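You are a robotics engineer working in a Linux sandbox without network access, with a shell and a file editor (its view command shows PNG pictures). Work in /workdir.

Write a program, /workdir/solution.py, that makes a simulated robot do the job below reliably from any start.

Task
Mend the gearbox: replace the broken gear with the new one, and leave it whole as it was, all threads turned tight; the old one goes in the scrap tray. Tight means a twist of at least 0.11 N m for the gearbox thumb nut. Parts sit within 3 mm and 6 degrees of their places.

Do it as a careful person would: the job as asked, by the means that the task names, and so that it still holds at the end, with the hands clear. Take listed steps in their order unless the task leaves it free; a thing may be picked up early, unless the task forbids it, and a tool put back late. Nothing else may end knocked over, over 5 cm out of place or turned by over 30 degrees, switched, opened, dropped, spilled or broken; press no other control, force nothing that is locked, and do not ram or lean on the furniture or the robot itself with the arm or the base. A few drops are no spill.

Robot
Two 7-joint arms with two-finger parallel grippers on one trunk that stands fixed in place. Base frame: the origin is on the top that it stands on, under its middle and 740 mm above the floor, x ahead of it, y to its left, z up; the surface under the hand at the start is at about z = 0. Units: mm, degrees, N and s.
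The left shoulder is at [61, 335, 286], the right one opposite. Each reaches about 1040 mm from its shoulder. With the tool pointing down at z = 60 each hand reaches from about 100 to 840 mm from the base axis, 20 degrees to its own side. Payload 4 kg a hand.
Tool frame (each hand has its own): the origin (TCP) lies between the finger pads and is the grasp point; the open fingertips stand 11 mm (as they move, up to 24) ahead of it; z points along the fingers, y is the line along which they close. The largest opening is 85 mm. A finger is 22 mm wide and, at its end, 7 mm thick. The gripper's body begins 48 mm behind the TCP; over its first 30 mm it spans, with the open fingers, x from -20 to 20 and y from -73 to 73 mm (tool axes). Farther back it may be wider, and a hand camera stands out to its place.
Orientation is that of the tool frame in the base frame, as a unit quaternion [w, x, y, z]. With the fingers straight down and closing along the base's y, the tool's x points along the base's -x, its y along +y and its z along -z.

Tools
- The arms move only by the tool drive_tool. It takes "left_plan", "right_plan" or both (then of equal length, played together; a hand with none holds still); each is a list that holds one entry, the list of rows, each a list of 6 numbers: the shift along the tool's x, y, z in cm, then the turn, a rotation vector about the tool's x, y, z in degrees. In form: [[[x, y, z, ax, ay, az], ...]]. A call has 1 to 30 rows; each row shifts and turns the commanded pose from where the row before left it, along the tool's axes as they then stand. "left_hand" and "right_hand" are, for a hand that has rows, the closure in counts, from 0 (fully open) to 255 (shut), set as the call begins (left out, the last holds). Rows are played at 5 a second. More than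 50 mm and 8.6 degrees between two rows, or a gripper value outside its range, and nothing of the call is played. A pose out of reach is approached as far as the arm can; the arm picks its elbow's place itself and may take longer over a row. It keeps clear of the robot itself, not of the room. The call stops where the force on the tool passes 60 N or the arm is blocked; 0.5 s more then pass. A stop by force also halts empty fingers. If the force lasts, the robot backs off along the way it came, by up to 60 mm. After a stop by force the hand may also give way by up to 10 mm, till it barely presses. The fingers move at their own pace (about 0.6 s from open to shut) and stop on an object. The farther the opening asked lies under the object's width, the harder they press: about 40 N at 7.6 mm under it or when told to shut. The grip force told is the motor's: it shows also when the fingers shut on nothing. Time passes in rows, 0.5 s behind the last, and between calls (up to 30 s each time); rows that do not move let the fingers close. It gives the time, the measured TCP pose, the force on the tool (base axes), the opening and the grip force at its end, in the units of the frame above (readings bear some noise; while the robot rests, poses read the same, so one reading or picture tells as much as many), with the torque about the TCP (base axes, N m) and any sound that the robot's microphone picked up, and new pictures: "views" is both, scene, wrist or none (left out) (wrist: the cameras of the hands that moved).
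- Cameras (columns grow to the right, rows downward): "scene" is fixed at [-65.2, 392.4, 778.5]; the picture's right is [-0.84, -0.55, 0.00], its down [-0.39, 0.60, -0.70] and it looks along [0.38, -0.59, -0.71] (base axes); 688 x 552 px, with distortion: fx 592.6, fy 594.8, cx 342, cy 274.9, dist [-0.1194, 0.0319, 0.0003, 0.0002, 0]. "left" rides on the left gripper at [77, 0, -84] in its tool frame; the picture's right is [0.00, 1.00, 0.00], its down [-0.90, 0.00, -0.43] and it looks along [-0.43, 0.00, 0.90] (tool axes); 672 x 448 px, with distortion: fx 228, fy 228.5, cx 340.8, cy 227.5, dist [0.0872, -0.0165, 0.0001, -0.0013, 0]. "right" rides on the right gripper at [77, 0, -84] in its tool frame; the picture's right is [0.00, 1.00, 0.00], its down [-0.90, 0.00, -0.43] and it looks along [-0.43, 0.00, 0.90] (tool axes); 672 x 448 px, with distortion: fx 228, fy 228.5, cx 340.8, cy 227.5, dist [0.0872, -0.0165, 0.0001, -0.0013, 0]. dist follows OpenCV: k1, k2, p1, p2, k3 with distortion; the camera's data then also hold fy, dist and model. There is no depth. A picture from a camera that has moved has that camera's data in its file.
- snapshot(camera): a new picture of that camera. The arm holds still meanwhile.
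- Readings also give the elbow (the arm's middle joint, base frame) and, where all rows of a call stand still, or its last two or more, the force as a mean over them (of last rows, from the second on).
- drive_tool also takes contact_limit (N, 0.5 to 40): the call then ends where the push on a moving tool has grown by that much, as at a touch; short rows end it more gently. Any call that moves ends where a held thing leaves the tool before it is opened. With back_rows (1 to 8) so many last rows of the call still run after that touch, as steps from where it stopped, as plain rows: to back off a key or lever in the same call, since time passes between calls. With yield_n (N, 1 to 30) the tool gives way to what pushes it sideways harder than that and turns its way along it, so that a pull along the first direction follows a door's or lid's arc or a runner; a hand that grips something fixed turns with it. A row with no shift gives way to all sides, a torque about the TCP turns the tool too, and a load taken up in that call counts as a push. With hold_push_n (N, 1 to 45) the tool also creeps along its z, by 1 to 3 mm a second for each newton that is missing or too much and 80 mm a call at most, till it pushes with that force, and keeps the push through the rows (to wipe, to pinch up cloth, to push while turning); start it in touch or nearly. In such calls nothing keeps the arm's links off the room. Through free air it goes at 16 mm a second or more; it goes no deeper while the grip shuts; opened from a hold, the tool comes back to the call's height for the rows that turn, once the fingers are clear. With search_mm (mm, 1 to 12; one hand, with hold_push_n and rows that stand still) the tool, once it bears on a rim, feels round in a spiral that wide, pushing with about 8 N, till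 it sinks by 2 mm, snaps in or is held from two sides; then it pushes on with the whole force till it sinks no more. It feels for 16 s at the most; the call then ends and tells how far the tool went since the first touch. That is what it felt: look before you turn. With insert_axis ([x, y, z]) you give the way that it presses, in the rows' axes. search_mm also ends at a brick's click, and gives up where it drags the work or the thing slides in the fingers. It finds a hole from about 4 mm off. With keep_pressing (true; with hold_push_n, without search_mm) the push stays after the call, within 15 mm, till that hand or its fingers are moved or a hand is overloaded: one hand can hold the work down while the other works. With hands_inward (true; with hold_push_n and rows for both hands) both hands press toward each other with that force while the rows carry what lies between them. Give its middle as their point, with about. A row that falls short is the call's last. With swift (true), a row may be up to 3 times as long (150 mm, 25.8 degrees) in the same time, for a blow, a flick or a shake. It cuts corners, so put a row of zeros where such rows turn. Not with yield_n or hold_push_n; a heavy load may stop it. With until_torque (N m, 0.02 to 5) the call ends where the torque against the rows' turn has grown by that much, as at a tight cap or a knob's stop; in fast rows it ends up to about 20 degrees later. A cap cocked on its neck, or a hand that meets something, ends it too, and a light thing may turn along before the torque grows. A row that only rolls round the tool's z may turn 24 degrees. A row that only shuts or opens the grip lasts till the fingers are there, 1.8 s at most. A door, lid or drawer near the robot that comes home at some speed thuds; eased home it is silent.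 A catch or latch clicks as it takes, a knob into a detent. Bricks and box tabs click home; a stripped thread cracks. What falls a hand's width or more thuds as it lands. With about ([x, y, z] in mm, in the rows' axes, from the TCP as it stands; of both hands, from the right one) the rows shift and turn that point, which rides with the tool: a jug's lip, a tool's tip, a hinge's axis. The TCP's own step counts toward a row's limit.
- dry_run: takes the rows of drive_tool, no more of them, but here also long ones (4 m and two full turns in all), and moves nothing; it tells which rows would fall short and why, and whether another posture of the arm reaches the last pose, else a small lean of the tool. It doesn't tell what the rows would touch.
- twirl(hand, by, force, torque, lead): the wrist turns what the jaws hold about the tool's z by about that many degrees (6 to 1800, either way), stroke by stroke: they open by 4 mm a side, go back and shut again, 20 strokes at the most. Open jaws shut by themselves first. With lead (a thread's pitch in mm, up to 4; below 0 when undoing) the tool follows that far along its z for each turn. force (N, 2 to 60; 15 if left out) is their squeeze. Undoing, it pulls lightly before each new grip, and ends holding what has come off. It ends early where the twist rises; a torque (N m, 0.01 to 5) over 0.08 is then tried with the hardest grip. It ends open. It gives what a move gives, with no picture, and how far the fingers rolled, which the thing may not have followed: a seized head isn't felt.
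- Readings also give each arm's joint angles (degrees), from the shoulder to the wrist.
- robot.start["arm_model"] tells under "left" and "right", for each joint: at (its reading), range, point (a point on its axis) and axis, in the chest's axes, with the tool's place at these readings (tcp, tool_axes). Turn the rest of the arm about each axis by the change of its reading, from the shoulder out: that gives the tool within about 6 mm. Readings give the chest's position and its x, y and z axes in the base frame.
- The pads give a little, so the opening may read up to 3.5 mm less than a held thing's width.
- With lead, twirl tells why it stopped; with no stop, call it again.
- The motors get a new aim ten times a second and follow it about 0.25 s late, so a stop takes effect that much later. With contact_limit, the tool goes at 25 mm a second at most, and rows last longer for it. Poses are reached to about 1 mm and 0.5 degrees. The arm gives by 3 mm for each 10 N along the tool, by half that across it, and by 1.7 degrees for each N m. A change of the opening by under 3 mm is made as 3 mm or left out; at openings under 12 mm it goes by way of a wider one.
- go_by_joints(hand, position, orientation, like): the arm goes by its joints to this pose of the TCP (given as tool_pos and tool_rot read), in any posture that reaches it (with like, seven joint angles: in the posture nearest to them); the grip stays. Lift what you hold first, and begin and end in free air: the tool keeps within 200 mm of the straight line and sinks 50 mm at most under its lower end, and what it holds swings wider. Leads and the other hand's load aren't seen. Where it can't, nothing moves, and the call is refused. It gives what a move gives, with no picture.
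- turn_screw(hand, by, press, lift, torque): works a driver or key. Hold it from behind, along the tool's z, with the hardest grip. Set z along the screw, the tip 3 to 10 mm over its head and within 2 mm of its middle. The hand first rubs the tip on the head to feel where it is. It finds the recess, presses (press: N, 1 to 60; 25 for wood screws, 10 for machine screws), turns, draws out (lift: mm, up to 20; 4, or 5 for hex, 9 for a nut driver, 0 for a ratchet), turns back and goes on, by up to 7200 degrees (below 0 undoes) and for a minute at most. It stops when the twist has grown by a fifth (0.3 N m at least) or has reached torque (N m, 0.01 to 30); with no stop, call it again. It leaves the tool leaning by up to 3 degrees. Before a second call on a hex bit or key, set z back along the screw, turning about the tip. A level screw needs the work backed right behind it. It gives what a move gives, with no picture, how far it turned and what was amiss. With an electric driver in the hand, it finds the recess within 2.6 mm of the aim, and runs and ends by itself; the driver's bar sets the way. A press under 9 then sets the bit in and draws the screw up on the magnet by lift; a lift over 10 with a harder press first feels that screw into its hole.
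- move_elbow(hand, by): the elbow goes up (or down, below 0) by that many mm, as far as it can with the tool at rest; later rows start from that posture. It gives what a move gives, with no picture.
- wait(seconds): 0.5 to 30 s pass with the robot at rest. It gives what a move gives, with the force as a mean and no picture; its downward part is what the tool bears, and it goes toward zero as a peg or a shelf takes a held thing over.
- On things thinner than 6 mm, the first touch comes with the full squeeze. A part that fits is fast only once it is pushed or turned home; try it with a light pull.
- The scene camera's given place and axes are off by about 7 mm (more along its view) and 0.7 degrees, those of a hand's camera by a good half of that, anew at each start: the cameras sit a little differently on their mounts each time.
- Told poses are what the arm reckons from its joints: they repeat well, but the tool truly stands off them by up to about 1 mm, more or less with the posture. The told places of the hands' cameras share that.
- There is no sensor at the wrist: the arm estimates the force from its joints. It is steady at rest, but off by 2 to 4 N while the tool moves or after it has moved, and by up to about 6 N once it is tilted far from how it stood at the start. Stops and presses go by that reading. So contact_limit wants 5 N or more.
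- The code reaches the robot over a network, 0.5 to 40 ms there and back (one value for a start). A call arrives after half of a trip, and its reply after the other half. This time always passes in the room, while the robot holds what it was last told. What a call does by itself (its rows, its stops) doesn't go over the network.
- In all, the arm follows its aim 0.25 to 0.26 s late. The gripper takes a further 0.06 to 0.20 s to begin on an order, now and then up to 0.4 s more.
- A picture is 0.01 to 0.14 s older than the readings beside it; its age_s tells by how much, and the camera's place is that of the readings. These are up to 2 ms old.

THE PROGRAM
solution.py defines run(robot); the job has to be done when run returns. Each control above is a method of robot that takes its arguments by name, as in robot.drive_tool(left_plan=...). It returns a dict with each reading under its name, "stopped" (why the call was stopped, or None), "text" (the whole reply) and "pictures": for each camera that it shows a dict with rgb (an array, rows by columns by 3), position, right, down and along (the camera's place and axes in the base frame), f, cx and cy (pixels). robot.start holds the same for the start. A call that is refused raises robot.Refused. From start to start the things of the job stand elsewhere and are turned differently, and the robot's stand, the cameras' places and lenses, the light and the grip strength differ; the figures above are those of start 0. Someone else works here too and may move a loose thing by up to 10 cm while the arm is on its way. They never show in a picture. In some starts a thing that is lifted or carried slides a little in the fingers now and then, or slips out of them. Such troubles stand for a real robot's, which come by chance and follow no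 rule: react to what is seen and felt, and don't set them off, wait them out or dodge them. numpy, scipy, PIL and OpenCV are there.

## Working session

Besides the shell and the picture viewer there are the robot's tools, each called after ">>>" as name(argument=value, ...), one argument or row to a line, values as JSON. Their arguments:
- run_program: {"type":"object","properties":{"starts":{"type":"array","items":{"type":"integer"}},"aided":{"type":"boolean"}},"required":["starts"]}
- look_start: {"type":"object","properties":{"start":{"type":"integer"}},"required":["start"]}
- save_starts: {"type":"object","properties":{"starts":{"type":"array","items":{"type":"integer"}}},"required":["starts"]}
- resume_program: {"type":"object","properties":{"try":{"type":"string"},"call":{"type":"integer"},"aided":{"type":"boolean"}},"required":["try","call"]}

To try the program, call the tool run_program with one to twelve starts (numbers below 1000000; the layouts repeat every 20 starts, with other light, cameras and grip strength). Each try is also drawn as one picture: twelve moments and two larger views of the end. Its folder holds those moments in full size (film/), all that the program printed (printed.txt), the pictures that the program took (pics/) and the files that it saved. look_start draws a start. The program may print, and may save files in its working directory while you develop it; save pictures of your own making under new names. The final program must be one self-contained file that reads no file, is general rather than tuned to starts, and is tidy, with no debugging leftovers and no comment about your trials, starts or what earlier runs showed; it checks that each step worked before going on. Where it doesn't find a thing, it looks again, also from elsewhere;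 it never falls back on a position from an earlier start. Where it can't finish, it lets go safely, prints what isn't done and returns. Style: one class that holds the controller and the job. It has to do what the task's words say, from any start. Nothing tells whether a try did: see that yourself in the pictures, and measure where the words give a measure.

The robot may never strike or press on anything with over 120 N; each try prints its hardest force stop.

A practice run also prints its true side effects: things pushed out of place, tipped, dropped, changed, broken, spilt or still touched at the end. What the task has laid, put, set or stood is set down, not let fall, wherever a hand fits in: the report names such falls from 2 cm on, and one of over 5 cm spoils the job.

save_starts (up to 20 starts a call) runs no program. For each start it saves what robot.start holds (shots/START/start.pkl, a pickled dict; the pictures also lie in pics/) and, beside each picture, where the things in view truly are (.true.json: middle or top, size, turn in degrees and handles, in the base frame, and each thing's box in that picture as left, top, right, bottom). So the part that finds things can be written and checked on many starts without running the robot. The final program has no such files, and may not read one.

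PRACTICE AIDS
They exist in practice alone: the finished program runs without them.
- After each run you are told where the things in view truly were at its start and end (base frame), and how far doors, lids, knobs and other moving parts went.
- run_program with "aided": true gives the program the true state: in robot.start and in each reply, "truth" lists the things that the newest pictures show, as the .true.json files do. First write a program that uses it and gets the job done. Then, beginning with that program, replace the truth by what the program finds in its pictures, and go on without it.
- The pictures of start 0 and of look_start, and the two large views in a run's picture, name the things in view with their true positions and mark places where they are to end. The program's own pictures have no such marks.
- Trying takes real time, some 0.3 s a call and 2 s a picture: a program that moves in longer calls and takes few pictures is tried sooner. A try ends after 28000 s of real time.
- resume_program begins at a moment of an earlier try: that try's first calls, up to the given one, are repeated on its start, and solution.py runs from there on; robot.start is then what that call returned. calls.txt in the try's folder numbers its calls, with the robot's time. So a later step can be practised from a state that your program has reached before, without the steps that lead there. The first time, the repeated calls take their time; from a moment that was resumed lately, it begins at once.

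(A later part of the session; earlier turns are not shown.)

```bash
cd /workdir/runs; cut -c1-230 014_start2/printed.txt | sed -n '176,200p;250,345p'
```

```text
 319.1 go       r [207.  -34.6 124.9] yaw -90.1 e [ 0.  -0.6 -0.1] [-0.1  0.1 -0.1] F [-0.9, 0.6, 0.8] Tz 0.0 w 34.3 0.1 j [-49  -6] 
 321.4 go       r [208.7 186.6 124.7] yaw -90.1 e [ 0.7 -0.4 -0.3] [-0.2  0.  -0.1] F [-1.6, -2.2, 1.5] Tz 0.04 w 85.2 0.1 j [-42  -9] 
    TRUTH 52 hover new [208.0, 187.0, 18.0] -170.0 tilt 0 in tool [  0.7  -0.7 106.7]
 323.4 go       r [208.1 186.6  81.1] yaw -90.0 e [ 0.7 -0.4  0.1] [ 0.2 -0.1  0. ] F [-1.3, -0.9, 1.3] Tz -0.05 w 33.6 0.2 j [-40 -11] 
    TRUTH 53 near new [208.0, 187.0, 18.0] -170.0 tilt 0 in tool [ 0.1 -0.2 63.1]
 324.6 go       r [208.  186.2  51.1] yaw -90.0 e [ 0.6 -0.8  0.1] [ 0.2 -0.  -0. ] F [-1.4, -0.5, 3.6] Tz 0.14 w 33.6 0.0 j [-38 -12] 
 326.3 dither   r [207.7 187.2  51.5] yaw -90.0 e [0.3 0.2 0.5] [ 0.1 -0.1 -0. ] F [-0.5, 0.5, 2.8] Tz 0.09 w 33.6 0.1 j [-38 -12] 
    TRUTH 54 around new [208.0, 187.0, 18.0] -170.0 tilt 0 in tool [-0.2  0.3 33.5]
 327.5 grip     r [207.7 187.2  51.6] yaw -90.0 e [0.3 0.2 0.6] [ 0.2 -0.  -0. ] F [-0.8, 0.7, 3.1] Tz 0.1 w 13.7 44.0 j [-38 -12] 
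    TRUTH 55 grasped new [208.0, 187.0, 18.0] -170.0 tilt 1 in tool [-0.3  0.3 33.6]
 329.0 go       r [207.8 186.8 136.6] yaw -90.0 e [ 0.4 -0.2  0.6] [ 0.1 -0.1 -0. ] F [0.0, -0.7, -2.2] Tz 0.08 w 13.7 43.7 j [-43  -9] 
    TRUTH 56 held new [208.0, 186.0, 103.0] -170.0 tilt 1 in tool [-0.8  0.2 33.6]
 331.0 go       r [387.2 -51.6 136.4] yaw -90.0 e [-0.2 -1.6  0.4] [ 0.2 -0.  -0. ] F [-1.3, 1.9, -1.4] Tz 0.12 w 13.7 43.6 j [-48  19] 
 332.7 dither   r [387.3 -50.9 136.1] yaw -90.2 e [-0.1 -0.9  0.1] [ 0.   0.2 -0.2] F [-1.1, 0.8, 0.3] Tz 0.1 w 13.7 44.0 j [-48  19] 
    TRUTH 57 over new [387.0, -51.0, 98.0] -167.0 tilt 0 in tool [-0.1 -0.2 38.1]
!!! SLID new [ -0.9  -0.1 -38.1] 5.099999999999994 0
 337.8 go       r [387.9 -49.6  77.6] yaw -90.2 e [0.5 0.4 3.5] [ 0.1  0.1 -0.2] F [-2.4, 0.7, 4.3] Tz -0.03 w 13.7 43.6 j [-43  14] stopped in row 21 (right hand): the force on the tool changed by as much as was asked; the comman
    TRUTH 58 touch new [388.0, -50.0, 40.0] -167.0 tilt 1 in tool [-0.5  0.2 37.6]
 339.0 grip     r [387.8 -50.9  77.7] yaw -90.2 e [ 0.4 -0.9  0.1] [ 0.1  0.1 -0.2] F [-2.3, -0.1, 2.5] Tz -0.02 w 34.1 0.1 j [-43  14] 
 340.0 go       r [386.9 -50.3 125.2] yaw -90.2 e [-0.5 -0.3  0.2] [ 0.1  0.1 -0.2] F [-0.3, -1.0, 0.1] Tz 0.14 w 34.1 0.1 j [-46  18] 
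 341.2 go       r [386.9 -50.2 125. ] yaw -90.2 e [-0.5 -0.2  0. ] [ 0.1  0.1 -0.2] F [-0.7, -1.1, 0.1] Tz 0.17 w 85.2 0.0 j [-46  18] 
    TRUTH 59 seated new [388.0, -50.0, 40.0] -167.0 tilt 0 in tool [ 0.1  1.2 85. ]
 341.9 go       r [387.  -50.2 125.1] yaw -90.2 e [-0.4 -0.2  0.1] [ 0.1  0.1 -0.2] F [-0.6, -1.3, 0.0] Tz 0.16 w 85.2 0.0 j [-46  18] 
 343.6 go       r [ 387.4 -252.7  125.3] yaw -90.2 e [-0.6 -0.7  0.3] [ 0.2 -0.  -0.2] F [-1.4, 0.4, 1.7] Tz -0.09 w 85.2 0.0 j [-52  42] 
    TRUTH 60 hover yellow [387.0, -251.0, 18.0] -90.0 tilt 0 in tool [  1.4  -0.4 107.3]
 390.1 go       r [388.2 140.9 112. ] yaw -90.2 e [ 0.8 -1.1  1. ] [-0.2 -0.  -0.2] F [-0.3, -0.2, 1.4] Tz -0.02 w 22.3 43.6 j [-41  12] 
    TRUTH 80 held nutA [388.0, 142.0, 92.0] -157.0 tilt 0 in tool [ 1.2 -0.2 20. ]
 393.7 go       r [387.7  38.2 111.6] yaw 24.2 e [ 0.3 -0.7  0.6] [ 0.1  0.2 -0.2] F [-1.2, 1.9, 1.7] Tz 0.07 w 22.3 44.2 j [-68 112] 
 395.4 dither   r [387.3  38.3 110.6] yaw 24.4 e [-0.1 -0.6 -0.4] [ 0.  -0.1 -0. ] F [-0.8, -0.9, 0.7] Tz 0.07 w 22.3 44.6 j [-67 112] 
    TRUTH 81 over nutA [386.0, 38.0, 91.0] -43.0 tilt 0 in tool [ 1.3  0.3 19.6]
!!! SLID nutA [ -1.9  -0.3 -19.6] -0.4000000000000057 0
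 396.3 go       r [389.5  38.8 110.6] yaw 24.4 e [ 0.2 -0.4 -0.4] [-0.1 -0.  -0. ] F [-1.4, -0.4, 0.8] Tz 0.05 w 22.3 44.0 j [-67 113] 
 398.0 dither   r [389.9  38.6 111.2] yaw 24.4 e [ 0.6 -0.6  0.2] [ 0.  -0.1 -0. ] F [-1.4, -0.5, 0.8] Tz 0.05 w 22.3 44.0 j [-67 113] 
 400.4 go       r [388.9  39.8  90.5] yaw 24.4 e [-0.4  0.6  8.5] [ 0.1 -0.1 -0. ] F [-1.5, -0.3, 3.4] Tz -0.05 w 22.3 43.9 j [-66 112] stopped in row 10 (right hand): the force on the tool changed by as much as was asked; the com
    TRUTH 82 touch nutA [388.0, 39.0, 71.0] -43.0 tilt 0 in tool [ 1.2 -0.4 19.5]
 405.6 screw    r [388.   40.2  89.4] yaw 107.8 e [-1.3  1.   0.6] [ 0.2  0.  -0.6] F [-4.8, -2.4, 2.2] Tz -0.01 w 22.3 23.0 j [ 66 -76] 
 406.6 pull     r [388.   40.2  89.5] yaw 107.8 e [-1.3  1.  -3.3] [ 0.2  0.  -0.6] F [-3.1, -0.6, -5.5] Tz -0.03 w 22.3 22.8 j [ 66 -76] 
 407.3 unpull   r [388.   40.2  89.4] yaw 107.8 e [-1.3  1.   0.6] [ 0.2  0.  -0.6] F [-5.0, -2.1, 2.9] Tz -0.03 w 22.3 22.9 j [ 66 -77] 
    TRUTH 83 in nutA [388.0, 39.0, 70.0] 41.0 tilt 0 in tool [ 1.2  0.4 19.4]
 413.3 back     r [390.   38.7  88.4] yaw 24.5 e [ 0.7 -0.5 -0.4] [ 0.  -0.2  0.1] F [-2.5, -0.3, 1.8] Tz 0.06 w 32.4 0.1 j [-66 112] 
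 418.6 screw    r [387.8  40.4  87.5] yaw 108.1 e [-1.5  1.2 -0.6] [ 0.3  0.1 -0.3] F [-3.5, -1.0, 1.0] Tz 0.05 w 22.3 21.1 j [ 66 -76] 
 423.7 back     r [389.8  38.1  87. ] yaw 24.4 e [ 0.5 -1.1 -1.1] [-0.2 -0.2 -0. ] F [-1.3, -0.1, 2.7] Tz 0.01 w 31.9 0.0 j [-66 111] 
 429.1 screw    r [387.8  40.3  86. ] yaw 108.2 e [-1.5  1.1 -1.3] [ 0.2  0.  -0.2] F [-3.9, -1.7, 1.8] Tz 0.0 w 22.1 21.0 j [ 65 -76] 
 434.1 back     r [389.8  38.7  85.7] yaw 24.2 e [ 0.5 -0.5 -1.6] [ 0.   0.  -0.2] F [-2.7, 0.2, 1.4] Tz 0.05 w 31.9 0.1 j [-66 111] 
 439.6 screw    r [387.8  40.2  84.9] yaw 108.2 e [-1.5  1.  -1.7] [ 0.3 -0.  -0.2] F [-4.1, 0.1, 2.6] Tz 0.11 w 22.3 21.2 j [ 67 -75] 
 444.8 back     r [390.2  38.9  84.2] yaw 24.5 e [ 0.9 -0.3 -2.4] [ 0.2 -0.1  0.1] F [-2.1, -1.0, 1.7] Tz 0.09 w 32.4 0.0 j [-60 115] 
 445.5 go       r [387.7  38.1  84.5] yaw 24.2 e [ 0.3 -0.8 -2. ] [ 0.2 -0.2 -0.2] F [-0.4, 0.2, 1.6] Tz -0.03 w 32.4 0.0 j [-59 114] 
    TRUTH 84 in nutA [388.0, 39.0, 68.0] -66.0 tilt 0 in tool [-0.6  0.7 16.5]
 511.0 twirl    r [388.2  39.4  84.1] yaw -155.9 e [ 0.8  0.5 -2.4] [  0.6  -0.1 179.7] F [-2.6, -0.6, 1.4] Tz 0.08 w 33.1 0.0 j [ -5 -27] 
    TEXT fingers rolled: 900.0
    TEXT strokes: 7
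 537.9 twirl    r [388.7  39.1  84.1] yaw 158.3 e [ 0.5 -0.3  0. ] [ -0.1  -0.2 -45.8] F [-0.4, -0.9, 1.8] Tz 0.02 w 34.1 0.1 j [  8 -64] the twist at the wrist rose to the torque asked for
    TEXT fingers rolled: 150.0
    TEXT strokes: 4
    TRUTH 85 in nutA [388.0, 39.0, 66.0] -51.0 tilt 0 in tool [-0.6  0.4 18.1]
 538.9 grip     r [388.7  39.1  84.1] yaw 158.3 e [0. 0. 0.] [0. 0. 0.] F [-0.5, -0.6, 1.9] Tz 0.03 w 40.1 0.1 j [  8 -64] 
 539.7 go       r [388.6  39.5 125.3] yaw 158.3 e [-0.1  0.4  0.3] [0.1 0.1 0. ] F [-0.4, -0.7, 0.5] Tz 0.03 w 40.1 0.0 j [  8 -65] 
 551.0 jgo      r [387.1  39.1 125.2] yaw 24.5 e [-0.3  0.2  0.2] [-0.1  0.1  0.1] F [-1.5, 0.7, 0.5] Tz -0.09 w 40.1 0.0 j [-17 145] 
 554.5 go       r [387.6  39.2 125.3] yaw -90.3 e [0.2 0.3 0.3] [-0.1 -0.1 -0.3] F [-1.3, -0.3, 1.7] Tz 0.04 w 85.2 0.1 j [13 50] 
    TRUTH 86 seated nutA [388.0, 39.0, 66.0] -51.0 tilt 0 in tool [-0.1  0.3 59.3]
 555.2 go       r [388.1  39.7 124.8] yaw -90.2 e [ 0.7  0.8 -0.2] [-0.2  0.  -0.2] F [-2.0, -0.9, 1.0] Tz 0.03 w 85.2 0.2 j [13 50] 
 556.8 go       r [195.7 100.6 125.8] yaw -90.2 e [-0.3  0.6  0.8] [-0.1 -0.2 -0.2] F [0.8, -1.9, 2.3] Tz -0.05 w 85.2 0.0 j [12 25] 
    TRUTH 87 hover nutB [196.0, 98.0, 6.0] -143.0 tilt 0 in tool [ -2.4  -0.2 119.8]
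 558.2 go       r [195.1  97.6  55.8] yaw -90.0 e [-0.3 -0.4 -0.2] [ 0.2 -0.1  0. ] F [-0.9, -0.7, 2.5] Tz 0.17 w 40.3 0.1 j [11 28] 
    TRUTH 88 near nutB [196.0, 98.0, 6.0] -143.0 tilt 0 in tool [ 0.2  0.8 49.8]
 559.4 go       r [195.   97.9  25.6] yaw -90.0 e [-0.4 -0.1 -0.4] [-0.  -0.2  0. ] F [0.1, -1.2, 1.3] Tz 0.14 w 40.3 0.0 j [10 29] 
 561.1 dither   r [195.2  98.1  25.7] yaw -90.1 e [-0.2  0.1 -0.3] [-0.   0.2 -0.1] F [-0.6, -2.8, 2.1] Tz 0.2 w 40.3 0.2 j [10 29] 
    TRUTH 89 around nutB [196.0, 98.0, 6.0] -143.0 tilt 0 in tool [-0.1  0.9 19.7]
 562.3 grip     r [195.2  98.1  25.8] yaw -90.1 e [-0.2  0.1 -0.2] [-0.   0.2 -0.1] F [-0.9, -2.6, 2.7] Tz 0.21 w 22.3 43.8 j [10 29] 
    TRUTH 90 grasped nutB [195.0, 98.0, 6.0] -144.0 tilt 0 in tool [-0.1 -0.1 19.8]
 563.8 go       r [195.1  98.2 111.7] yaw -90.0 e [-0.3  0.2  0.7] [-0. -0.  0.] F [0.0, -1.8, -1.0] Tz -0.05 w 0.0 31.0 j [13 27] stopped in row 5 (right hand): the held thing left the tool; the commanded pose is now the measured
!!! LOST nutB
    TRUTH 91 lost nutB [271.0, 49.0, 6.0] -160.0 tilt 0 in tool [-49.2  75.9 105.7]
 565.4 grip     r [195.1  98.3 111.6] yaw -90.0 e [-0.3  0.3 -0.1] [-0. -0.  0.] F [0.0, -1.6, -1.3] Tz -0.03 w 84.7 0.0 j [13 27] 
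 566.4 go       r [195.3  97.9 199.9] yaw -90.0 e [-0.1 -0.1 -0.1] [ 0.2 -0.   0. ] F [0.5, 0.2, 0.1] Tz 0.11 w 84.7 0.1 j [14 24] 
    TRUTH 92 lost2 nutB [271.0, 49.0, 6.0] -160.0 tilt 0 in tool [-49.4  75.7 193.8]
 567.2 go       r [195.3  98.  200. ] yaw -90.0 e [-0.1  0.   0. ] [-0. -0.  0.] F [0.3, 0.3, 0.1] Tz 0.11 w 84.7 0.1 j [14 24] 
 568.5 go       r [270.6  48.7 124.3] yaw -90.0 e [-0.4 -0.3 -0.7] [-0.   0.2 -0. ] F [-0.3, 1.2, 0.9] Tz 0.01 w 84.7 0.1 j [14 38] 
    TRUTH 93 hover nutB [271.0, 49.0, 6.0] -160.0 tilt 0 in tool [  0.3   0.7 118.3]
 569.9 go       r [269.8  49.5  56.4] yaw -90.0 e [-0.6  0.5  0.4] [-0.1  0.1  0. ] F [-0.9, -0.1, 2.7] Tz 0.02 w 40.1 0.1 j [11 40] 
    TRUTH 94 near nutB [302.0, 26.0, 6.0] -161.0 tilt 0 in tool [-23.4  32.3  50.4]
!!! MOVED2 nutB [ 31. -23.]
 571.0 go       r [270.6  48.9 125.7] yaw -90.0 e [ 0.2 -0.1  0.7] [-0.1  0.1  0. ] F [0.6, 0.6, 0.6] Tz 0.01 w 40.1 0.1 j [15 38] 
 572.2 go       r [301.   26.1 124.9] yaw -89.8 e [-0.4  0.1 -0.1] [-0.2 -0.   0.2] F [-2.5, 0.7, 2.2] Tz 0.18 w 85.2 0.2 j [14 43] 
    TRUTH 95 hover nutB [302.0, 26.0, 6.0] -161.0 tilt 0 in tool [  0.2   1.  118.9]
 573.2 go       r [301.1  26.3  55. ] yaw -89.8 e [-0.3  0.3 -1. ] [-0.1 -0.1  0.2] F [0.1, 0.2, 3.6] Tz -0.04 w 40.3 0.0 j [11 45] 
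    TRUTH 96 near nutB [302.0, 26.0, 6.0] -161.0 tilt 0 in tool [-0.2  0.8 49. ]
 574.4 go       r [301.5  26.5  25.8] yaw -89.8 e [ 0.1  0.5 -0.2] [ 0.1 -0.1  0.2] F [-0.1, -1.0, 4.2] Tz 0.08 w 40.3 0.0 j [10 46] 
 576.1 dither   r [301.2  26.1  25.6] yaw -90.0 e [-0.2  0.1 -0.4] [ 0.2  0.  -0. ] F [0.3, 0.7, 0.3] Tz 0.19 w 40.3 0.0 j [10 46] 
    TRUTH 97 around nutB [302.0, 26.0, 6.0] -161.0 tilt 0 in tool [-0.2  0.8 19.6]
 577.0 grip     r [301.2  26.1  25.4] yaw -90.0 e [-0.2  0.1 -0.6] [ 0.2  0.  -0. ] F [0.3, 0.5, 0.2] Tz 0.2 w 22.3 43.7 j [10 46] 
    TRUTH 98 grasped nutB [301.0, 26.0, 6.0] -161.0 tilt 0 in tool [-0.2 -0.2 19.4]
 578.6 go       r [300.8  26.2 111.1] yaw -89.8 e [-0.6  0.2  0.1] [ 0.1 -0.1  0.2] F [-0.7, 1.5, -0.9] Tz 0.15 w 22.3 43.6 j [14 44] 
    TRUTH 99 held nutB [301.0, 27.0, 92.0] -161.0 tilt 0 in tool [ 0.8  0.2 19.1]
 581.8 go       r [ 387.  -139.1  111.3] yaw 6.3 e [-0.4 -0.2  0.3] [ 0.2 -0.1  0. ] F [-0.3, 0.1, 1.5] Tz -0.01 w 22.3 42.9 j [-12 148] 
 583.5 dither   r [ 386.9 -138.9  110.7] yaw 6.4 e [-0.5 -0.  -0.3] [0.1 0.1 0.2] F [-1.2, -0.2, 1.0] Tz -0.05 w 22.3 43.4 j [-12 148] 
    TRUTH 100 over nutB [386.0, -139.0, 91.0] -65.0 tilt 0 in tool [ 0.9 -0.  19.7]
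 584.3 go       r [ 388.4 -139.3  110.6] yaw 6.4 e [-0.5 -0.5 -0.4] [0.1 0.1 0.2] F [-0.6, -1.0, 1.3] Tz -0.08 w 22.3 44.2 j [-12 148] 
 586.0 dither   r [ 388.6 -139.2  110.5] yaw 6.2 e [-0.3 -0.4 -0.5] [-0.2 -0.1 -0.1] F [-1.3, -0.1, 0.5] Tz -0.09 w 22.3 44.1 j [-12 147] 
 588.4 go       r [ 388.9 -138.5   90.2] yaw 6.3 e [0.  0.3 8.2] [-0.1 -0.1  0. ] F [0.3, -1.4, 2.5] Tz 0.04 w 22.3 43.7 j [-12 146] stopped in row 10 (right hand): the force on the tool changed by as much as was asked; the comman
    TRUTH 101 touch nutB [388.0, -139.0, 71.0] -65.0 tilt 0 in tool [ 1.  -0.4 19.2]
 593.6 screw    r [ 388.2 -138.1   89.5] yaw 90.3 e [-0.7  0.7  1. ] [0.3 0.  0.1] F [-2.1, 0.8, 3.5] Tz -0.03 w 22.3 22.8 j [ 78 -61] 
 594.5 pull     r [ 388.2 -138.    89.5] yaw 90.4 e [-0.7  0.8 -3. ] [0.2 0.  0.1] F [0.8, 1.6, -3.8] Tz -0.01 w 22.3 22.7 j [ 78 -61] 
 595.2 unpull   r [ 388.2 -138.1   89.5] yaw 90.3 e [-0.7  0.7  1. ] [0.2 0.  0.1] F [-0.4, 2.0, 3.9] Tz -0.01 w 22.3 22.9 j [ 78 -61] 
    TRUTH 102 in nutB [388.0, -139.0, 70.0] 19.0 tilt 0 in tool [ 1.   0.2 19.5]
 600.1 back     r [ 388.9 -139.2   88. ] yaw 6.3 e [ 0.  -0.4 -0.5] [-0.   0.2  0. ] F [-0.9, 0.0, 0.8] Tz 0.17 w 32.4 0.0 j [-74  97] 
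 605.3 screw    r [ 388.3 -138.3   87.2] yaw 90.0 e [-0.6  0.5 -0.6] [ 0.3  0.  -0.3] F [-0.6, 0.4, 2.0] Tz 0.11 w 22.1 21.0 j [ 70 -65] 
 610.2 back     r [ 388.2 -139.1   86.5] yaw 6.5 e [-0.7 -0.3 -1.3] [-0.1  0.1  0.3] F [0.1, -0.5, 2.1] Tz 0.09 w 31.9 0.1 j [-73  98] 
 615.1 screw    r [ 388.2 -138.6   85.8] yaw 90.0 e [-0.7  0.2 -1.2] [ 0.2  0.  -0.3] F [-1.3, -1.9, 1.5] Tz 0.08 w 22.1 21.2 j [ 68 -66] 
 620.0 back     r [ 388.5 -139.1   85.5] yaw 6.3 e [-0.4 -0.3 -1.5] [-0.1 -0.   0. ] F [0.7, 0.9, 2.1] Tz 0.1 w 31.9 0.0 j [-72  98] 
 624.9 screw    r [ 388.1 -138.3   84.6] yaw 90.1 e [-0.8  0.5 -1.7] [ 0.4 -0.1 -0.2] F [-3.6, -2.0, 2.4] Tz 0.1 w 22.3 20.6 j [ 73 -63] 
 630.0 back     r [ 388.6 -139.    84. ] yaw 6.3 e [-0.3 -0.2 -2.3] [ 0.2 -0.1  0. ] F [-0.2, 0.3, 1.6] Tz 0.0 w 32.4 0.0 j [-69 100] 
 630.7 go       r [ 387.1 -138.6   84.5] yaw 6.1 e [-0.3  0.3 -2. ] [ 0.1 -0.1 -0.2] F [1.4, -0.9, 1.4] Tz 0.16 w 32.4 0.0 j [-69  99] 
    TRUTH 103 in nutB [388.0, -139.0, 68.0] -84.0 tilt 0 in tool [-0.8 -0.5 16.5]
 703.6 twirl    r [ 387.9 -138.5   83.6] yaw 179.2 e [ 0.5  0.4 -2.9] [  0.4  -0.5 172.9] F [-0.6, -0.6, -0.2] Tz 0.06 w 34.1 0.1 j [ -3 -33] 
    TEXT fingers rolled: 764.0
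    TEXT strokes: 9
 759.9 twirl    r [ 387.7 -138.4   83.9] yaw 160.9 e [-0.2  0.1  0.3] [ -0.4  -0.2 -18.3] F [-0.2, -0.1, 1.4] Tz 0.06 w 33.6 0.0 j [ 32 -23] the twist at the wrist rose to the torque asked for
    TEXT fingers rolled: 218.0
    TEXT strokes: 8
    TRUTH 104 in nutB [388.0, -139.0, 66.0] -126.0 tilt 0 in tool [ 0.5  0.5 17.9]
```

```bash
cd /workdir/runs; cut -c1-230 014_start17/printed.txt | sed -n '232,246p;258,328p'
```

```text
 386.0 grip     r [174.8  27.3  24.4] yaw -89.8 e [-0.6  0.3  0.4] [0.1 0.1 0.2] F [0.8, 2.4, 2.0] Tz 0.11 w 44.1 35.6 j [-39 -30] 
    TRUTH 71 grasped plate [174.0, 27.0, 5.0] -89.0 tilt 0 in tool [-0.3 -0.8 19.4]
 387.6 go       r [175.   26.4 109.5] yaw -89.8 e [-0.4 -0.6  0.5] [0.  0.2 0.2] F [0.3, 1.3, -0.6] Tz 0.1 w 44.1 35.6 j [-51 -20] 
    TRUTH 72 held plate [175.0, 26.0, 90.0] -89.0 tilt 0 in tool [-0.4  0.1 19.5]
 388.8 go       r [286.9   0.1 109. ] yaw -89.8 e [-0.5  0.1  0. ] [0.1 0.2 0.2] F [-0.5, -0.5, -2.4] Tz 0.0 w 44.1 36.0 j [-52  -3] 
 390.5 dither   r [286.   -0.1 109. ] yaw -89.8 e [-1.4 -0.1  0. ] [-0.   0.   0.2] F [0.3, -0.1, -0.6] Tz 0.06 w 44.1 36.0 j [-52  -4] 
    TRUTH 73 over plate [286.0, 0.0, 90.0] -89.0 tilt 0 in tool [ 0.1  0.  19. ]
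 393.4 go       r [287.1   0.1  82.2] yaw -89.6 e [-0.3  0.1 11.7] [ 0.6 -0.2  0.4] F [0.3, 0.0, -1.2] Tz 0.11 w 44.1 35.6 j [-49  -6] stopped in row 11 (right hand): the force on the tool changed by as much as was asked; the comm
    TRUTH 74 touch plate [287.0, 0.0, 63.0] -89.0 tilt 4 in tool [-0.3 -0.2 19.2]
!!! STUCK plate
 400.8 raw      r [287.9   1.1  74.4] yaw -89.8 e [ 0.5  1.1 -7.8] [-1.8  0.2  0.2] F [0.5, 1.9, 1.8] Tz 0.09 w 44.1 36.1 j [-47  -6] stopped in row 3 (right hand): it sank and bears again, or is held from two sides; the commanded
    TEXT the right tool went since the first touch: [0.2, 1.1, -4.5]
    TRUTH 75 touch plate [288.0, 0.0, 55.0] -90.0 tilt 0 in tool [-0.5  0.2 19.4]
 401.9 grip     r [287.9   1.1  74.3] yaw -89.8 e [ 0.   0.  -0.1] [0. 0. 0.] F [0.2, 0.9, 0.7] Tz 0.15 w 60.9 0.0 j [-47  -6] 
 402.9 go       r [287.7   1.1 125.7] yaw -89.8 e [-0.2 -0.   0.7] [ 0.2 -0.1  0. ] F [0.8, 0.8, 1.9] Tz 0.11 w 60.9 0.1 j [-52  -1] 
    TRUTH 80 grasped nutA [115.0, 164.0, 6.0] -178.0 tilt 0 in tool [-0.5 -0.2 21. ]
 415.4 go       r [115.6 164.  111.1] yaw -90.1 e [ 0.2 -0.   0.1] [ 0.3 -0.  -0.1] F [0.7, -0.5, 0.2] Tz 0.05 w 22.3 36.1 j [-46 -24] 
    TRUTH 81 held nutA [115.0, 164.0, 90.0] -178.0 tilt 0 in tool [-0.1 -0.6 21.1]
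 419.3 go       r [286.6  88.9 111.3] yaw 37.3 e [-0.8 -0.   0.3] [-0.1 -0.  -0.2] F [1.3, 0.5, 0.3] Tz -0.03 w 22.3 35.8 j [-76 106] 
 421.0 dither   r [286.7  88.5 111.6] yaw 37.4 e [-0.7 -0.4  0.6] [ 0.3  0.2 -0.1] F [0.4, 2.0, -0.8] Tz 0.0 w 22.3 35.5 j [-76 107] 
    TRUTH 82 over nutA [287.0, 89.0, 91.0] -51.0 tilt 1 in tool [-0.5  0.1 20.6]
 423.4 go       r [287.7  88.2  91.4] yaw 37.4 e [ 0.3 -0.7  9.4] [ 0.1  0.  -0.1] F [2.1, -0.9, -0.3] Tz 0.1 w 22.3 36.1 j [-74 106] stopped in row 9 (right hand): the force on the tool changed by as much as was asked; the comman
    TRUTH 83 touch nutA [288.0, 89.0, 71.0] -51.0 tilt 0 in tool [-0.7  0.4 20.4]
 428.4 screw    r [288.2  88.   90.8] yaw 121.0 e [ 0.8 -0.9  1.1] [ 0.3 -0.2 -0.5] F [3.3, -1.7, 0.6] Tz 0.04 w 22.3 21.9 j [ 68 -74] 
 429.3 pull     r [288.1  88.   90.9] yaw 121.0 e [ 0.7 -0.9 -2.8] [ 0.1 -0.2 -0.5] F [4.6, -0.2, -7.3] Tz 0.04 w 22.3 22.2 j [ 68 -74] 
 430.1 unpull   r [288.2  88.   90.8] yaw 121.0 e [ 0.8 -0.9  1.1] [ 0.1 -0.2 -0.5] F [3.2, -2.1, 1.3] Tz 0.05 w 22.3 22.4 j [ 68 -74] 
    TRUTH 84 in nutA [288.0, 89.0, 70.0] 34.0 tilt 0 in tool [-1.  -0.3 20.8]
 435.6 back     r [286.9  88.8  89.1] yaw 37.6 e [-0.5 -0.1 -0.6] [0.4 0.  0.1] F [-1.2, 0.9, -0.3] Tz 0.04 w 31.6 0.0 j [-68 108] 
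 440.8 screw    r [288.   87.9  88.7] yaw 121.0 e [ 0.6 -1.  -0.3] [ 0.5 -0.1 -0.5] F [4.7, -4.3, 0.1] Tz 0.14 w 22.3 21.1 j [ 68 -73] 
 446.4 back     r [287.5  88.9  88.2] yaw 37.6 e [ 0.1 -0.  -0.8] [0.4 0.  0.1] F [0.9, 3.2, 0.9] Tz 0.04 w 31.6 0.0 j [-68 108] 
 451.5 screw    r [288.4  88.1  87.5] yaw 121.0 e [ 1.  -0.8 -0.7] [ 0.5 -0.  -0.5] F [3.9, -3.6, 0.3] Tz 0.14 w 22.0 20.2 j [ 68 -73] 
 456.9 back     r [287.4  88.8  87.4] yaw 37.5 e [-0.  -0.1 -0.8] [ 0.6  0.1 -0.1] F [1.7, 1.8, 0.1] Tz 0.13 w 31.9 0.0 j [-69 108] 
 462.2 screw    r [288.2  88.   86. ] yaw 120.9 e [ 0.8 -0.9 -1.5] [ 0.5 -0.  -0.6] F [3.4, -1.7, -0.3] Tz 0.02 w 22.3 20.5 j [ 68 -73] 
 467.2 back     r [287.4  88.4  85.4] yaw 37.6 e [-0.  -0.5 -2.1] [0.4 0.  0.1] F [0.2, -0.3, 0.1] Tz 0.1 w 31.9 0.1 j [-68 108] 
 467.9 go       r [287.   88.6  85.4] yaw 37.4 e [-0.4 -0.3 -1.1] [ 0.1 -0.1 -0.1] F [0.6, 0.4, 0.4] Tz 0.13 w 31.9 0.0 j [-68 108] 
    TRUTH 85 in nutA [288.0, 89.0, 68.0] -76.0 tilt 0 in tool [-1.  -0.3 17.4]
 545.6 twirl    r [288.   88.1  83.8] yaw -92.6 e [ 0.6 -0.8 -2.7] [   0.6   -0.1 -130.1] F [-0.9, 2.0, -2.1] Tz 0.06 w 33.1 0.0 j [-24   7] 
    TEXT fingers rolled: 878.0
    TEXT strokes: 9
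 570.6 twirl    r [288.3  87.9  83.8] yaw 116.5 e [ 0.3 -0.2  0. ] [   0.5    0.3 -150.9] F [0.6, 0.8, -0.1] Tz 0.05 w 33.9 0.1 j [  18 -111] the twist at the wrist rose to the torque asked for
    TEXT fingers rolled: 128.0
    TEXT strokes: 5
    TRUTH 86 in nutA [288.0, 89.0, 66.0] -52.0 tilt 0 in tool [-1.1 -0.3 17.8]
 571.6 grip     r [288.3  87.9  83.7] yaw 116.5 e [ 0.   0.  -0.1] [0. 0. 0.] F [0.7, 0.7, 0.0] Tz 0.05 w 40.0 0.0 j [  18 -111] 
 572.3 go       r [287.9  88.2 125.2] yaw 116.5 e [-0.4  0.3  0.2] [0.1 0.1 0. ] F [1.2, 2.6, -0.3] Tz 0.07 w 40.0 0.1 j [  19 -112] 
 586.1 jgo      r [287.5  88.7 125. ] yaw 37.4 e [ 0.1 -0.2  0. ] [ 0.1  0.  -0.1] F [0.9, 1.2, 0.5] Tz 0.04 w 40.0 0.1 j [-10 150] 
 589.9 go       r [287.4  89.2 125. ] yaw -90.2 e [0.  0.3 0. ] [ 0.1  0.2 -0.2] F [0.7, -0.4, -0.3] Tz 0.05 w 85.3 0.1 j [25 44] 
    TRUTH 87 seated nutA [288.0, 89.0, 66.0] -52.0 tilt 0 in tool [-0.3  0.9 59. ]
 590.6 go       r [287.5  89.2 125.2] yaw -90.0 e [0.1 0.3 0.2] [0.2 0.2 0. ] F [0.7, -0.4, -0.3] Tz 0.04 w 85.3 0.1 j [25 45] 
 593.5 go       r [ 312.5 -263.1  124.8] yaw -89.8 e [ 0.5  0.9 -0.2] [-0.2  0.   0.2] F [0.9, 1.5, 0.5] Tz -0.03 w 85.3 0.0 j [30 89] 
    TRUTH 88 hover nutB [311.0, -264.0, 6.0] 175.0 tilt 0 in tool [ -0.6  -1.5 118.8]
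 595.7 go       r [ 310.4 -263.9   56. ] yaw -89.8 e [ 0.   0.1 -0. ] [-0.1  0.1  0.2] F [1.4, -0.3, 1.6] Tz 0.09 w 39.7 0.0 j [ 19 104] 
    TRUTH 89 near nutB [311.0, -264.0, 6.0] 175.0 tilt 0 in tool [-0.   0.7 50. ]
 597.0 go       r [ 310.2 -263.9   25.7] yaw -89.8 e [-0.2  0.1 -0.3] [-0.1  0.2  0.2] F [-0.3, 0.8, 0.0] Tz 0.02 w 39.7 0.2 j [ 10 108] 
 598.8 dither   r [ 310.5 -263.8   25.9] yaw -89.9 e [ 0.1  0.2 -0.1] [-0.3  0.   0.1] F [0.4, 2.6, 0.3] Tz 0.09 w 39.7 0.1 j [ 10 108] 
    TRUTH 90 around nutB [311.0, -264.0, 6.0] 175.0 tilt 0 in tool [-0.1  0.5 19.9]
 599.9 grip     r [ 310.5 -263.8   25.9] yaw -89.9 e [ 0.1  0.2 -0.1] [-0.3  0.   0.1] F [0.4, 2.8, 0.4] Tz 0.09 w 22.3 35.9 j [ 10 108] 
    TRUTH 91 grasped nutB [311.0, -264.0, 6.0] 175.0 tilt 0 in tool [-0.1  0.5 19.9]
 601.5 go       r [ 310.  -263.9  111.4] yaw -89.8 e [-0.4  0.1  0.4] [-0.1 -0.1  0.2] F [-0.9, 1.7, 0.0] Tz 0.07 w 22.3 35.7 j [33 94] 
    TRUTH 92 held nutB [311.0, -264.0, 91.0] 175.0 tilt 0 in tool [-0.1  1.  20.4]
 605.1 go       r [287.7 -88.2 110.6] yaw 22.6 e [ 0.3  0.7 -0.4] [-0.2  0.1 -0.1] F [-0.5, 3.7, 0.8] Tz 0.02 w 22.3 35.3 j [  0 156] 
 606.8 dither   r [287.5 -88.5 111. ] yaw 22.7 e [ 0.1  0.4 -0. ] [-0.1 -0.   0.1] F [-1.4, 0.8, -1.5] Tz 0.1 w 22.3 35.9 j [ -1 156] 
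    TRUTH 93 over nutB [287.0, -88.0, 91.0] -72.0 tilt 0 in tool [ 0.3  0.7 20. ]
 609.1 go       r [287.9 -89.5  90.9] yaw 22.7 e [ 0.5 -0.6  8.9] [-0.1  0.1  0.1] F [1.3, 0.6, 0.7] Tz 0.08 w 22.3 35.8 j [ -1 155] stopped in row 9 (right hand): the force on the tool changed by as much as was asked; the command
    TRUTH 94 touch nutB [288.0, -89.0, 71.0] -73.0 tilt 0 in tool [-0.3  0.5 19.9]
 614.2 screw    r [287.8 -89.2  90.4] yaw 106.5 e [ 0.4 -0.3  1.2] [ 0.1 -0.1 -0.2] F [-2.2, -0.1, 6.7] Tz 0.16 w 22.3 21.4 j [ 93 -48] 
 615.1 pull     r [287.8 -89.1  90.4] yaw 106.6 e [ 0.4 -0.2 -2.8] [-0.   0.  -0.1] F [-0.3, 1.5, -5.4] Tz 0.16 w 22.3 22.4 j [ 93 -48] 
 615.9 unpull   r [287.8 -89.1  90.4] yaw 106.6 e [ 0.4 -0.2  1.2] [-0.   0.  -0.1] F [-1.5, 0.9, 3.3] Tz 0.16 w 22.3 22.2 j [ 93 -48] 
    TRUTH 95 in nutB [288.0, -89.0, 70.0] 11.0 tilt 0 in tool [-0.  -0.2 20.4]
 620.7 back     r [288.2 -88.5  89. ] yaw 23.0 e [ 0.8  0.4 -0.2] [0.3 0.2 0.3] F [0.1, 0.8, 0.9] Tz 0.01 w 31.6 0.2 j [-75  94] 
 625.6 screw    r [287.8 -89.5  87.7] yaw 106.2 e [ 0.4 -0.6 -0.8] [-0.1 -0.1 -0.5] F [2.5, -4.2, 1.2] Tz 0.14 w 22.0 20.7 j [ 75 -60] 
 631.1 back     r [288.1 -88.1  87.9] yaw 23.0 e [ 0.7  0.8 -0.6] [ 0.5 -0.   0.3] F [2.3, 0.3, 1.1] Tz -0.02 w 32.5 0.1 j [-78  91] 
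 636.2 screw    r [288.  -89.5  86.4] yaw 106.3 e [ 0.6 -0.6 -1.3] [-0.1 -0.2 -0.4] F [1.9, -4.1, 1.2] Tz 0.03 w 22.3 20.9 j [ 75 -60] 
 641.8 back     r [288.  -88.3  86.5] yaw 22.6 e [ 0.6  0.6 -1.2] [ 0.2 -0.1 -0.1] F [-0.5, -0.7, -0.4] Tz 0.07 w 31.9 0.0 j [-72  94] 
 646.6 screw    r [287.8 -89.7  85.4] yaw 106.3 e [ 0.4 -0.8 -1.6] [ 0.1 -0.1 -0.4] F [1.3, -2.9, 1.5] Tz 0.01 w 22.3 20.7 j [ 73 -61] 
 651.8 back     r [287.7 -88.6  85.4] yaw 22.8 e [ 0.3  0.3 -1.6] [0.1 0.2 0.2] F [-0.8, -0.4, -0.1] Tz 0.03 w 31.9 0.1 j [-71  96] 
 652.5 go       r [287.3 -88.5  85.2] yaw 22.5 e [-0.1  0.4 -1.3] [ 0.1  0.2 -0.2] F [-1.0, -0.8, 0.4] Tz 0.03 w 31.9 0.0 j [-71  96] 
    TRUTH 96 in nutB [288.0, -89.0, 68.0] -99.0 tilt 0 in tool [-0.5 -0.8 17.2]
 675.0 twirl    r [287.9 -89.6  83.9] yaw 110.4 e [ 0.5 -0.7 -2.6] [-0.   0.1 87.7] F [-0.2, 2.4, 0.3] Tz -0.01 w 32.8 0.0 j [   6 -110] the twist at the wrist rose to the torque asked for
    TEXT fingers rolled: 262.0
    TEXT strokes: 3
    TRUTH 97 in nutB [288.0, -89.0, 68.0] -41.0 tilt 0 in tool [-0.5 -0.3 15.9]
 676.0 grip     r [287.9 -89.6  83.9] yaw 110.4 e [0. 0. 0.] [0. 0. 0.] F [-0.2, 2.3, 0.3] Tz -0.01 w 39.7 0.0 j [   6 -110] 
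 676.7 go       r [287.9 -89.8 125.4] yaw 110.4 e [ 0.  -0.2  0.4] [-0.  0.  0.] F [-0.8, 2.0, 0.3] Tz 0.01 w 39.7 0.1 j [   8 -112] 
 690.1 jgo      r [287.2 -89.  124.8] yaw 22.4 e [-0.2 -0.1 -0.2] [ 0.1 -0.1 -0.3] F [-0.6, 0.5, 0.3] Tz 0.03 w 39.7 0.2 j [-22 143] 
 693.7 go       r [287.7 -88.8 125.2] yaw -90.0 e [0.3 0.1 0.2] [0.1 0.2 0. ] F [-0.5, 0.8, 0.1] Tz 0.09 w 84.7 0.0 j [ 6 48] 
```

```bash
cd /workdir/runs; cat 011_start0/printed.txt | cut -c1-200; python3 - <<'E'
import pickle,numpy as np
np.set_printoptions(precision=2,suppress=True,linewidth=200)
L=pickle.load(open('011_start0/log.pkl','rb'))
for k in ['cw grip','ccw grip','cw grip2']:
    print(k); print(L[k].T)
E
cut -c1-200 010_start0/printed.txt | tail -50
```

```text
grip 904.4 r [337.3  88.9  84.9] yaw -68.2 e [ 0.   0.  -0.1] [ 0.  -0.  -0.5] F [-0.3, 0.8, -0.2] T [-0.13, 0.01, -0.05] w 32.0 0.1 
jgo 908.1 r [337.5  89.3  84.8] yaw 0.1 e [ 0.   0.7 -0.2] [-0.1  0.   0.1] F [1.0, 1.4, 0.9] T [-0.17, 0.2, -0.02] w 32.0 0.1 
cw grip
[[-13.06  39.38   0.28  39.85]
 [-36.68  25.75   0.38  39.74]
 [-60.69  20.38   0.33  39.81]
 [-84.89  17.75   0.25  39.8 ]]
ccw free
[[-82.61  17.    -0.04   0.05]
 [-58.54  17.    -0.03   0.03]
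 [-34.59  17.    -0.07   0.14]
 [-10.61  17.    -0.02   0.06]]
cw free
[[-13.41  17.     0.03   0.04]
 [-37.52  17.     0.     0.05]
 [-61.49  17.    -0.02   0.05]
 [-85.4   17.    -0.01   0.09]]
ccw grip
[[-78.49  17.88  -0.26  39.89]
 [-46.48  19.62  -0.25  39.74]
 [-14.34  21.5   -0.24  39.83]
 [ 17.51  23.38  -0.26  39.88]
 [ 49.55  25.25  -0.23  39.7 ]]
cw grip2
[[  46.39   25.75    0.18   39.81]
 [  14.53   24.12    0.26   39.74]
 [ -17.36   22.12    0.31   39.77]
 [ -49.38   19.38    0.33   39.96]
 [ -81.45   17.      0.27   39.88]
 [-113.44   15.62    0.27   39.7 ]
 [-145.43   14.38    0.29   39.96]]
cw grip
[[ -2.52  -5.84  -8.95 -11.59 -14.36 -17.38 -20.39 -23.43 -26.24 -29.07 -32.16 -35.06 -38.28 -40.96 -44.41 -47.29 -50.41 -53.33 -56.21 -59.18 -62.1  -65.09 -68.08 -71.13 -74.31 -77.5  -80.76 -83.51
  -86.51 -89.35 -92.11 -95.11]
 [ 42.    42.    41.    41.    40.    38.    37.    34.    32.    30.    27.    26.    24.    23.    22.    22.    22.    22.    21.    21.    20.    19.    19.    19.    18.    18.    18.    18.
   18.    18.    17.    17.  ]
 [  0.31   0.3    0.03   0.25   0.28   0.35   0.33   0.38   0.39   0.36   0.52   0.38   0.42   0.56   0.24   0.16   0.22   0.27   0.46   0.34   0.35   0.25   0.3    0.42   0.33   0.15   0.14   0.08
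    0.23   0.17   0.53   0.4 ]
 [ 39.9   40.    39.8   39.9   39.7   39.7   39.7   40.1   39.6   39.5   40.    40.1   39.6   39.6   39.7   39.8   39.5   39.8   39.6   39.9   40.3   39.7   39.9   39.8   39.4   40.1   39.5   39.5
   39.7   40.    40.2   40.  ]]
ccw grip
[[-92.75 -88.22 -84.49 -80.59 -76.51 -72.43 -68.4  -64.52 -60.51 -56.46 -52.46 -48.52 -44.56 -40.24 -36.47 -32.63 -28.49 -24.37 -20.39 -16.21 -12.17  -8.49  -4.24  -0.34   3.67   7.68  11.25  15.29
   19.45  23.54  27.54  31.69  35.75  39.52  43.58  47.65  51.7   55.54  59.33  63.34]
 [ 17.    17.    17.    18.    18.    18.    19.    19.    19.    19.    19.    20.    20.    20.    20.    20.    21.    21.    21.    21.    22.    22.    22.    22.    22.    23.    23.    23.
   24.    24.    24.    24.    24.    25.    25.    25.    25.    26.    26.    26.  ]
 [ -0.19  -0.24  -0.17  -0.34  -0.47  -0.32  -0.19  -0.19  -0.22  -0.26  -0.15  -0.29  -0.25  -0.17  -0.24  -0.44  -0.24  -0.24  -0.18  -0.2   -0.16  -0.3   -0.34  -0.3   -0.16  -0.27  -0.22  -0.46
   -0.31  -0.33  -0.18  -0.12  -0.08  -0.28  -0.24  -0.23  -0.28  -0.21  -0.25  -0.23]
 [ 40.    39.8   39.7   39.9   40.2   40.    39.9   39.6   39.5   40.1   40.3   39.7   39.2   39.5   39.4   40.2   39.8   39.8   39.7   39.8   39.6   39.9   40.3   39.7   39.8   39.9   40.1   39.7
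   39.6   39.9   40.    40.    39.5   39.8   39.6   40.    39.8   40.4   39.3   39.2 ]]
cw grip2
[[  60.41   56.46   52.46   48.52   44.05   40.5    36.22   32.52   28.38   24.49   20.62   16.33   12.4     8.72    4.59    0.69   -3.32   -7.8   -11.36  -15.4   -19.34  -23.18  -27.07  -31.43
   -35.75  -39.26  -43.33  -47.28  -51.34  -55.28  -59.49  -63.34  -67.32  -71.29  -75.46  -79.7   -83.68  -87.25  -91.46  -95.43  -99.41 -103.65 -107.41 -111.44 -115.32 -119.33 -123.28 -127.69
  -131.74 -135.33 -139.14 -143.28 -147.48 -151.76 -155.4  -159.27]
 [  26.     26.     26.     26.     26.     26.     25.     25.     25.     25.     24.     24.     24.     24.     24.     23.     23.     23.     23.     22.     22.     22.     21.     21.
    21.     20.     20.     19.     19.     19.     19.     18.     18.     17.     17.     17.     17.     17.     17.     16.     16.     16.     16.     16.     16.     15.     15.     15.
    15.     15.     15.     14.     14.     14.     14.     14.  ]
 [   0.1     0.12    0.21    0.25    0.03    0.19    0.24    0.3     0.34    0.35    0.36    0.17    0.13    0.19    0.24    0.33    0.35    0.15    0.17    0.37    0.31    0.41    0.35    0.37
     0.27    0.27    0.44    0.29    0.38    0.28    0.3     0.39    0.42    0.38    0.31    0.17    0.08    0.34    0.24    0.18    0.25    0.17    0.27    0.38    0.35    0.28    0.2     0.25
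     0.24    0.34    0.27    0.22    0.32    0.23    0.22    0.51]
 [  40.     39.9    39.8    40.2    39.9    40.1    39.4    39.2    39.8    39.6    39.6    39.6    39.5    40.1    39.8    39.9    39.7    39.5    39.2    39.4    40.     39.9    40.2    40.3
    39.8    40.5    39.7    40.     40.1    39.7    40.1    39.8    40.2    39.8    39.6    39.8    39.9    39.6    40.     40.1    40.2    39.3    39.3    39.7    39.8    39.8    39.6    39.9
    39.6    39.7    39.9    40.3    39.8    39.7    40.5    40.2 ]]
raw 740.6 r [337.   88.5  85.6] yaw 0.2 e [ 0.4 -0.3  0.1] [0.3 0.3 0.1] F [0.7, 0.4, -1.8] T [-0.07, 0.14, -0.04] w 32.8 0.1 
jgo 741.4 r [337.2  89.4  85.2] yaw 0.1 e [-0.4  0.7 -0.3] [ 0.1 -0.1  0.1] F [0.4, 0.9, -2.3] T [-0.25, 0.06, -0.04] w 32.8 0.1 
twirl 810.1 r [337.4  88.5  84. ] yaw 140.8 e [-0.2 -0.2 -1.5] [  0.1   0.1 140.8] F [0.3, 1.2, -1.2] T [-0.21, 0.1, 0.02] w 32.8 0.1 
    TEXT fingers rolled: 759.0
    TEXT strokes: 8
    TRUTH gearbox thumb nut [338.0, 89.0, 67.0] 167.0 0
twirl 873.2 r [337.2  88.5  84.2] yaw -59.3 e [-0.2  0.   0.2] [  0.3   0.2 159.8] F [0.1, 2.8, 0.7] T [-0.4, 0.08, -0.03] w 32.8 0.1 the twist at the wrist rose to the torque asked for
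    TEXT fingers rolled: 415.0
    TEXT strokes: 8
    TRUTH gearbox thumb nut [338.0, 89.0, 66.0] 47.0 0
grip 873.9 r [337.2  88.5  84.3] yaw -59.3 e [0.  0.  0.1] [ 0.1 -0.1  0. ] F [0.0, 2.6, 0.9] T [-0.37, 0.08, -0.03] w 32.8 0.0 
jgo 876.6 r [337.6  89.2  85.3] yaw -0.0 e [ 0.   0.5 -0.2] [ 0.  -0.1  0. ] F [1.0, 1.2, -1.3] T [-0.19, 0.23, 0.0] w 32.8 0.0 
raw 878.3 r [337.4  88.7  85.2] yaw -0.0 e [-0.2  0.  -0.3] [-0.2 -0.1  0. ] F [1.5, -1.5, 0.4] T [-0.33, 0.36, -0.04] w 22.3 40.1 
twist 879.4 r [337.5  88.7  85.2] yaw -1.4 e [-0.1  0.  -0.3] [-0.2 -0.1  0.1] F [2.2, 1.3, -1.3] T [-0.05, 0.31, 0.05] w 22.3 39.6 
    TRUTH gearbox thumb nut [338.0, 89.0, 66.0] 47.0 0
twist 880.6 r [337.4  88.7  85.2] yaw -2.7 e [-0.2  0.  -0.3] [-0.2  0.   0.3] F [0.7, 1.2, -0.3] T [-0.29, 0.3, 0.08] w 22.3 39.7 
twist 881.7 r [337.5  88.7  85.2] yaw -4.2 e [-0.1  0.  -0.3] [-0.2 -0.1  0.3] F [1.0, 2.9, -1.2] T [-0.4, 0.25, 0.04] w 22.3 39.6 
twist 882.8 r [337.6  88.7  85.2] yaw -5.8 e [ 0.   0.  -0.3] [-0.2 -0.1  0.2] F [0.9, 2.6, -1.3] T [-0.32, 0.11, 0.02] w 22.3 39.4 
    TRUTH gearbox thumb nut [338.0, 89.0, 66.0] 47.0 0
twist 883.9 r [337.6  88.7  85.1] yaw -7.3 e [ 0.   0.  -0.4] [-0.2  0.   0.2] F [1.3, 1.9, -1.3] T [-0.01, 0.25, 0.18] w 22.3 39.5 
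twist 885.1 r [337.6  88.7  85.1] yaw -8.7 e [ 0.   0.  -0.4] [-0.2  0.   0.3] F [2.0, 2.2, -1.0] T [-0.46, 0.31, 0.01] w 22.0 39.6 
twist 886.2 r [337.5  88.7  85.1] yaw -10.1 e [-0.1  0.  -0.4] [-0.3  0.   0.4] F [1.7, 2.4, -0.3] T [-0.47, 0.48, -0.01] w 22.0 39.6 
    TRUTH gearbox thumb nut [338.0, 89.0, 66.0] 47.0 0
twist 887.3 r [337.3  88.7  85.1] yaw -11.8 e [-0.3  0.  -0.4] [-0.3  0.1  0.2] F [1.7, -0.1, 0.3] T [0.02, 0.37, 0.12] w 22.3 40.5 
twist 888.4 r [337.4  88.7  85.1] yaw -13.1 e [-0.2  0.  -0.4] [-0.3 -0.2  0.4] F [0.0, -1.4, 0.2] T [-0.1, 0.33, 0.12] w 22.3 39.6 
twist 889.5 r [337.6  88.5  85.1] yaw -14.6 e [ 0.  -0.2 -0.4] [-0.1  0.   0.4] F [2.1, 1.1, -0.7] T [-0.08, 0.31, 0.18] w 22.3 39.7 
    TRUTH gearbox thumb nut [338.0, 89.0, 66.0] 46.0 0
twist 890.7 r [337.7  88.5  85.1] yaw -16.2 e [ 0.1 -0.2 -0.4] [-0.1  0.   0.3] F [2.0, 2.5, -1.0] T [-0.26, 0.32, 0.13] w 22.3 40.3 
twist 891.8 r [337.6  88.5  85.1] yaw -17.5 e [ 0.  -0.2 -0.4] [-0.2  0.   0.5] F [0.9, 2.7, -1.1] T [-0.2, 0.04, 0.03] w 22.3 40.1 
twist 892.9 r [337.4  88.6  85. ] yaw -22.8 e [-0.2 -0.1 -0.5] [-0.2  0.2  0.2] F [0.2, 1.1, -1.4] T [-0.03, 0.04, 0.08] w 22.3 40.0 
    TRUTH gearbox thumb nut [338.0, 89.0, 66.0] 45.0 0
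twist 894.0 r [337.7  88.4  85. ] yaw -27.8 e [ 0.1 -0.3 -0.5] [-0.  -0.1  0.2] F [-0.4, 1.2, -0.3] T [0.0, -0.01, 0.17] w 22.3 39.9 
twist 895.1 r [337.3  88.6  85. ] yaw -32.5 e [-0.3 -0.1 -0.5] [-0.1 -0.1  0.5] F [-1.5, 1.0, 0.6] T [-0.25, 0.06, 0.13] w 22.0 39.5 
twist 896.3 r [337.9  88.2  85. ] yaw -37.7 e [ 0.3 -0.5 -0.5] [-0.2  0.1  0.3] F [0.2, -0.2, -0.5] T [-0.29, 0.13, 0.11] w 22.3 40.1 
    TRUTH gearbox thumb nut [338.0, 89.0, 66.0] 44.0 0
twist 897.8 r [337.3  88.6  84.9] yaw -42.8 e [-0.3 -0.1 -0.6] [-0.1  0.   0.2] F [-1.6, -0.7, -1.9] T [-0.03, -0.12, 0.2] w 22.3 40.2 
twist 898.9 r [337.5  88.5  84.9] yaw -47.6 e [-0.1 -0.2 -0.6] [-0.2  0.2  0.4] F [-1.7, -1.3, -1.4] T [-0.32, 0.07, 0.21] w 22.3 39.7 
twist 900.0 r [337.5  88.4  85. ] yaw -52.8 e [-0.1 -0.3 -0.5] [-0.1  0.1  0.2] F [-2.5, 0.7, -1.0] T [-0.44, 0.13, 0.07] w 22.3 39.3 
    TRUTH gearbox thumb nut [338.0, 89.0, 66.0] 43.0 0
twist 901.2 r [337.3  88.7  85. ] yaw -58.0 e [-0.3  0.  -0.5] [-0.3  0.2  0. ] F [-3.0, -1.5, -0.2] T [-0.03, -0.17, 0.2] w 22.0 40.4 
twist 902.4 r [337.1  89.   85. ] yaw -62.5 e [-0.5  0.3 -0.5] [-0.1 -0.1  0.5] F [-0.3, 1.4, -0.2] T [-0.05, -0.04, 0.31] w 22.3 39.8 
twist 903.5 r [337.3  88.7  85. ] yaw -67.7 e [-0.3  0.  -0.5] [-0.2 -0.   0.3] F [0.2, 0.8, -0.3] T [-0.2, 0.18, -0.04] w 22.3 39.7 
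    TRUTH gearbox thumb nut [338.0, 89.0, 66.0] 42.0 0
```

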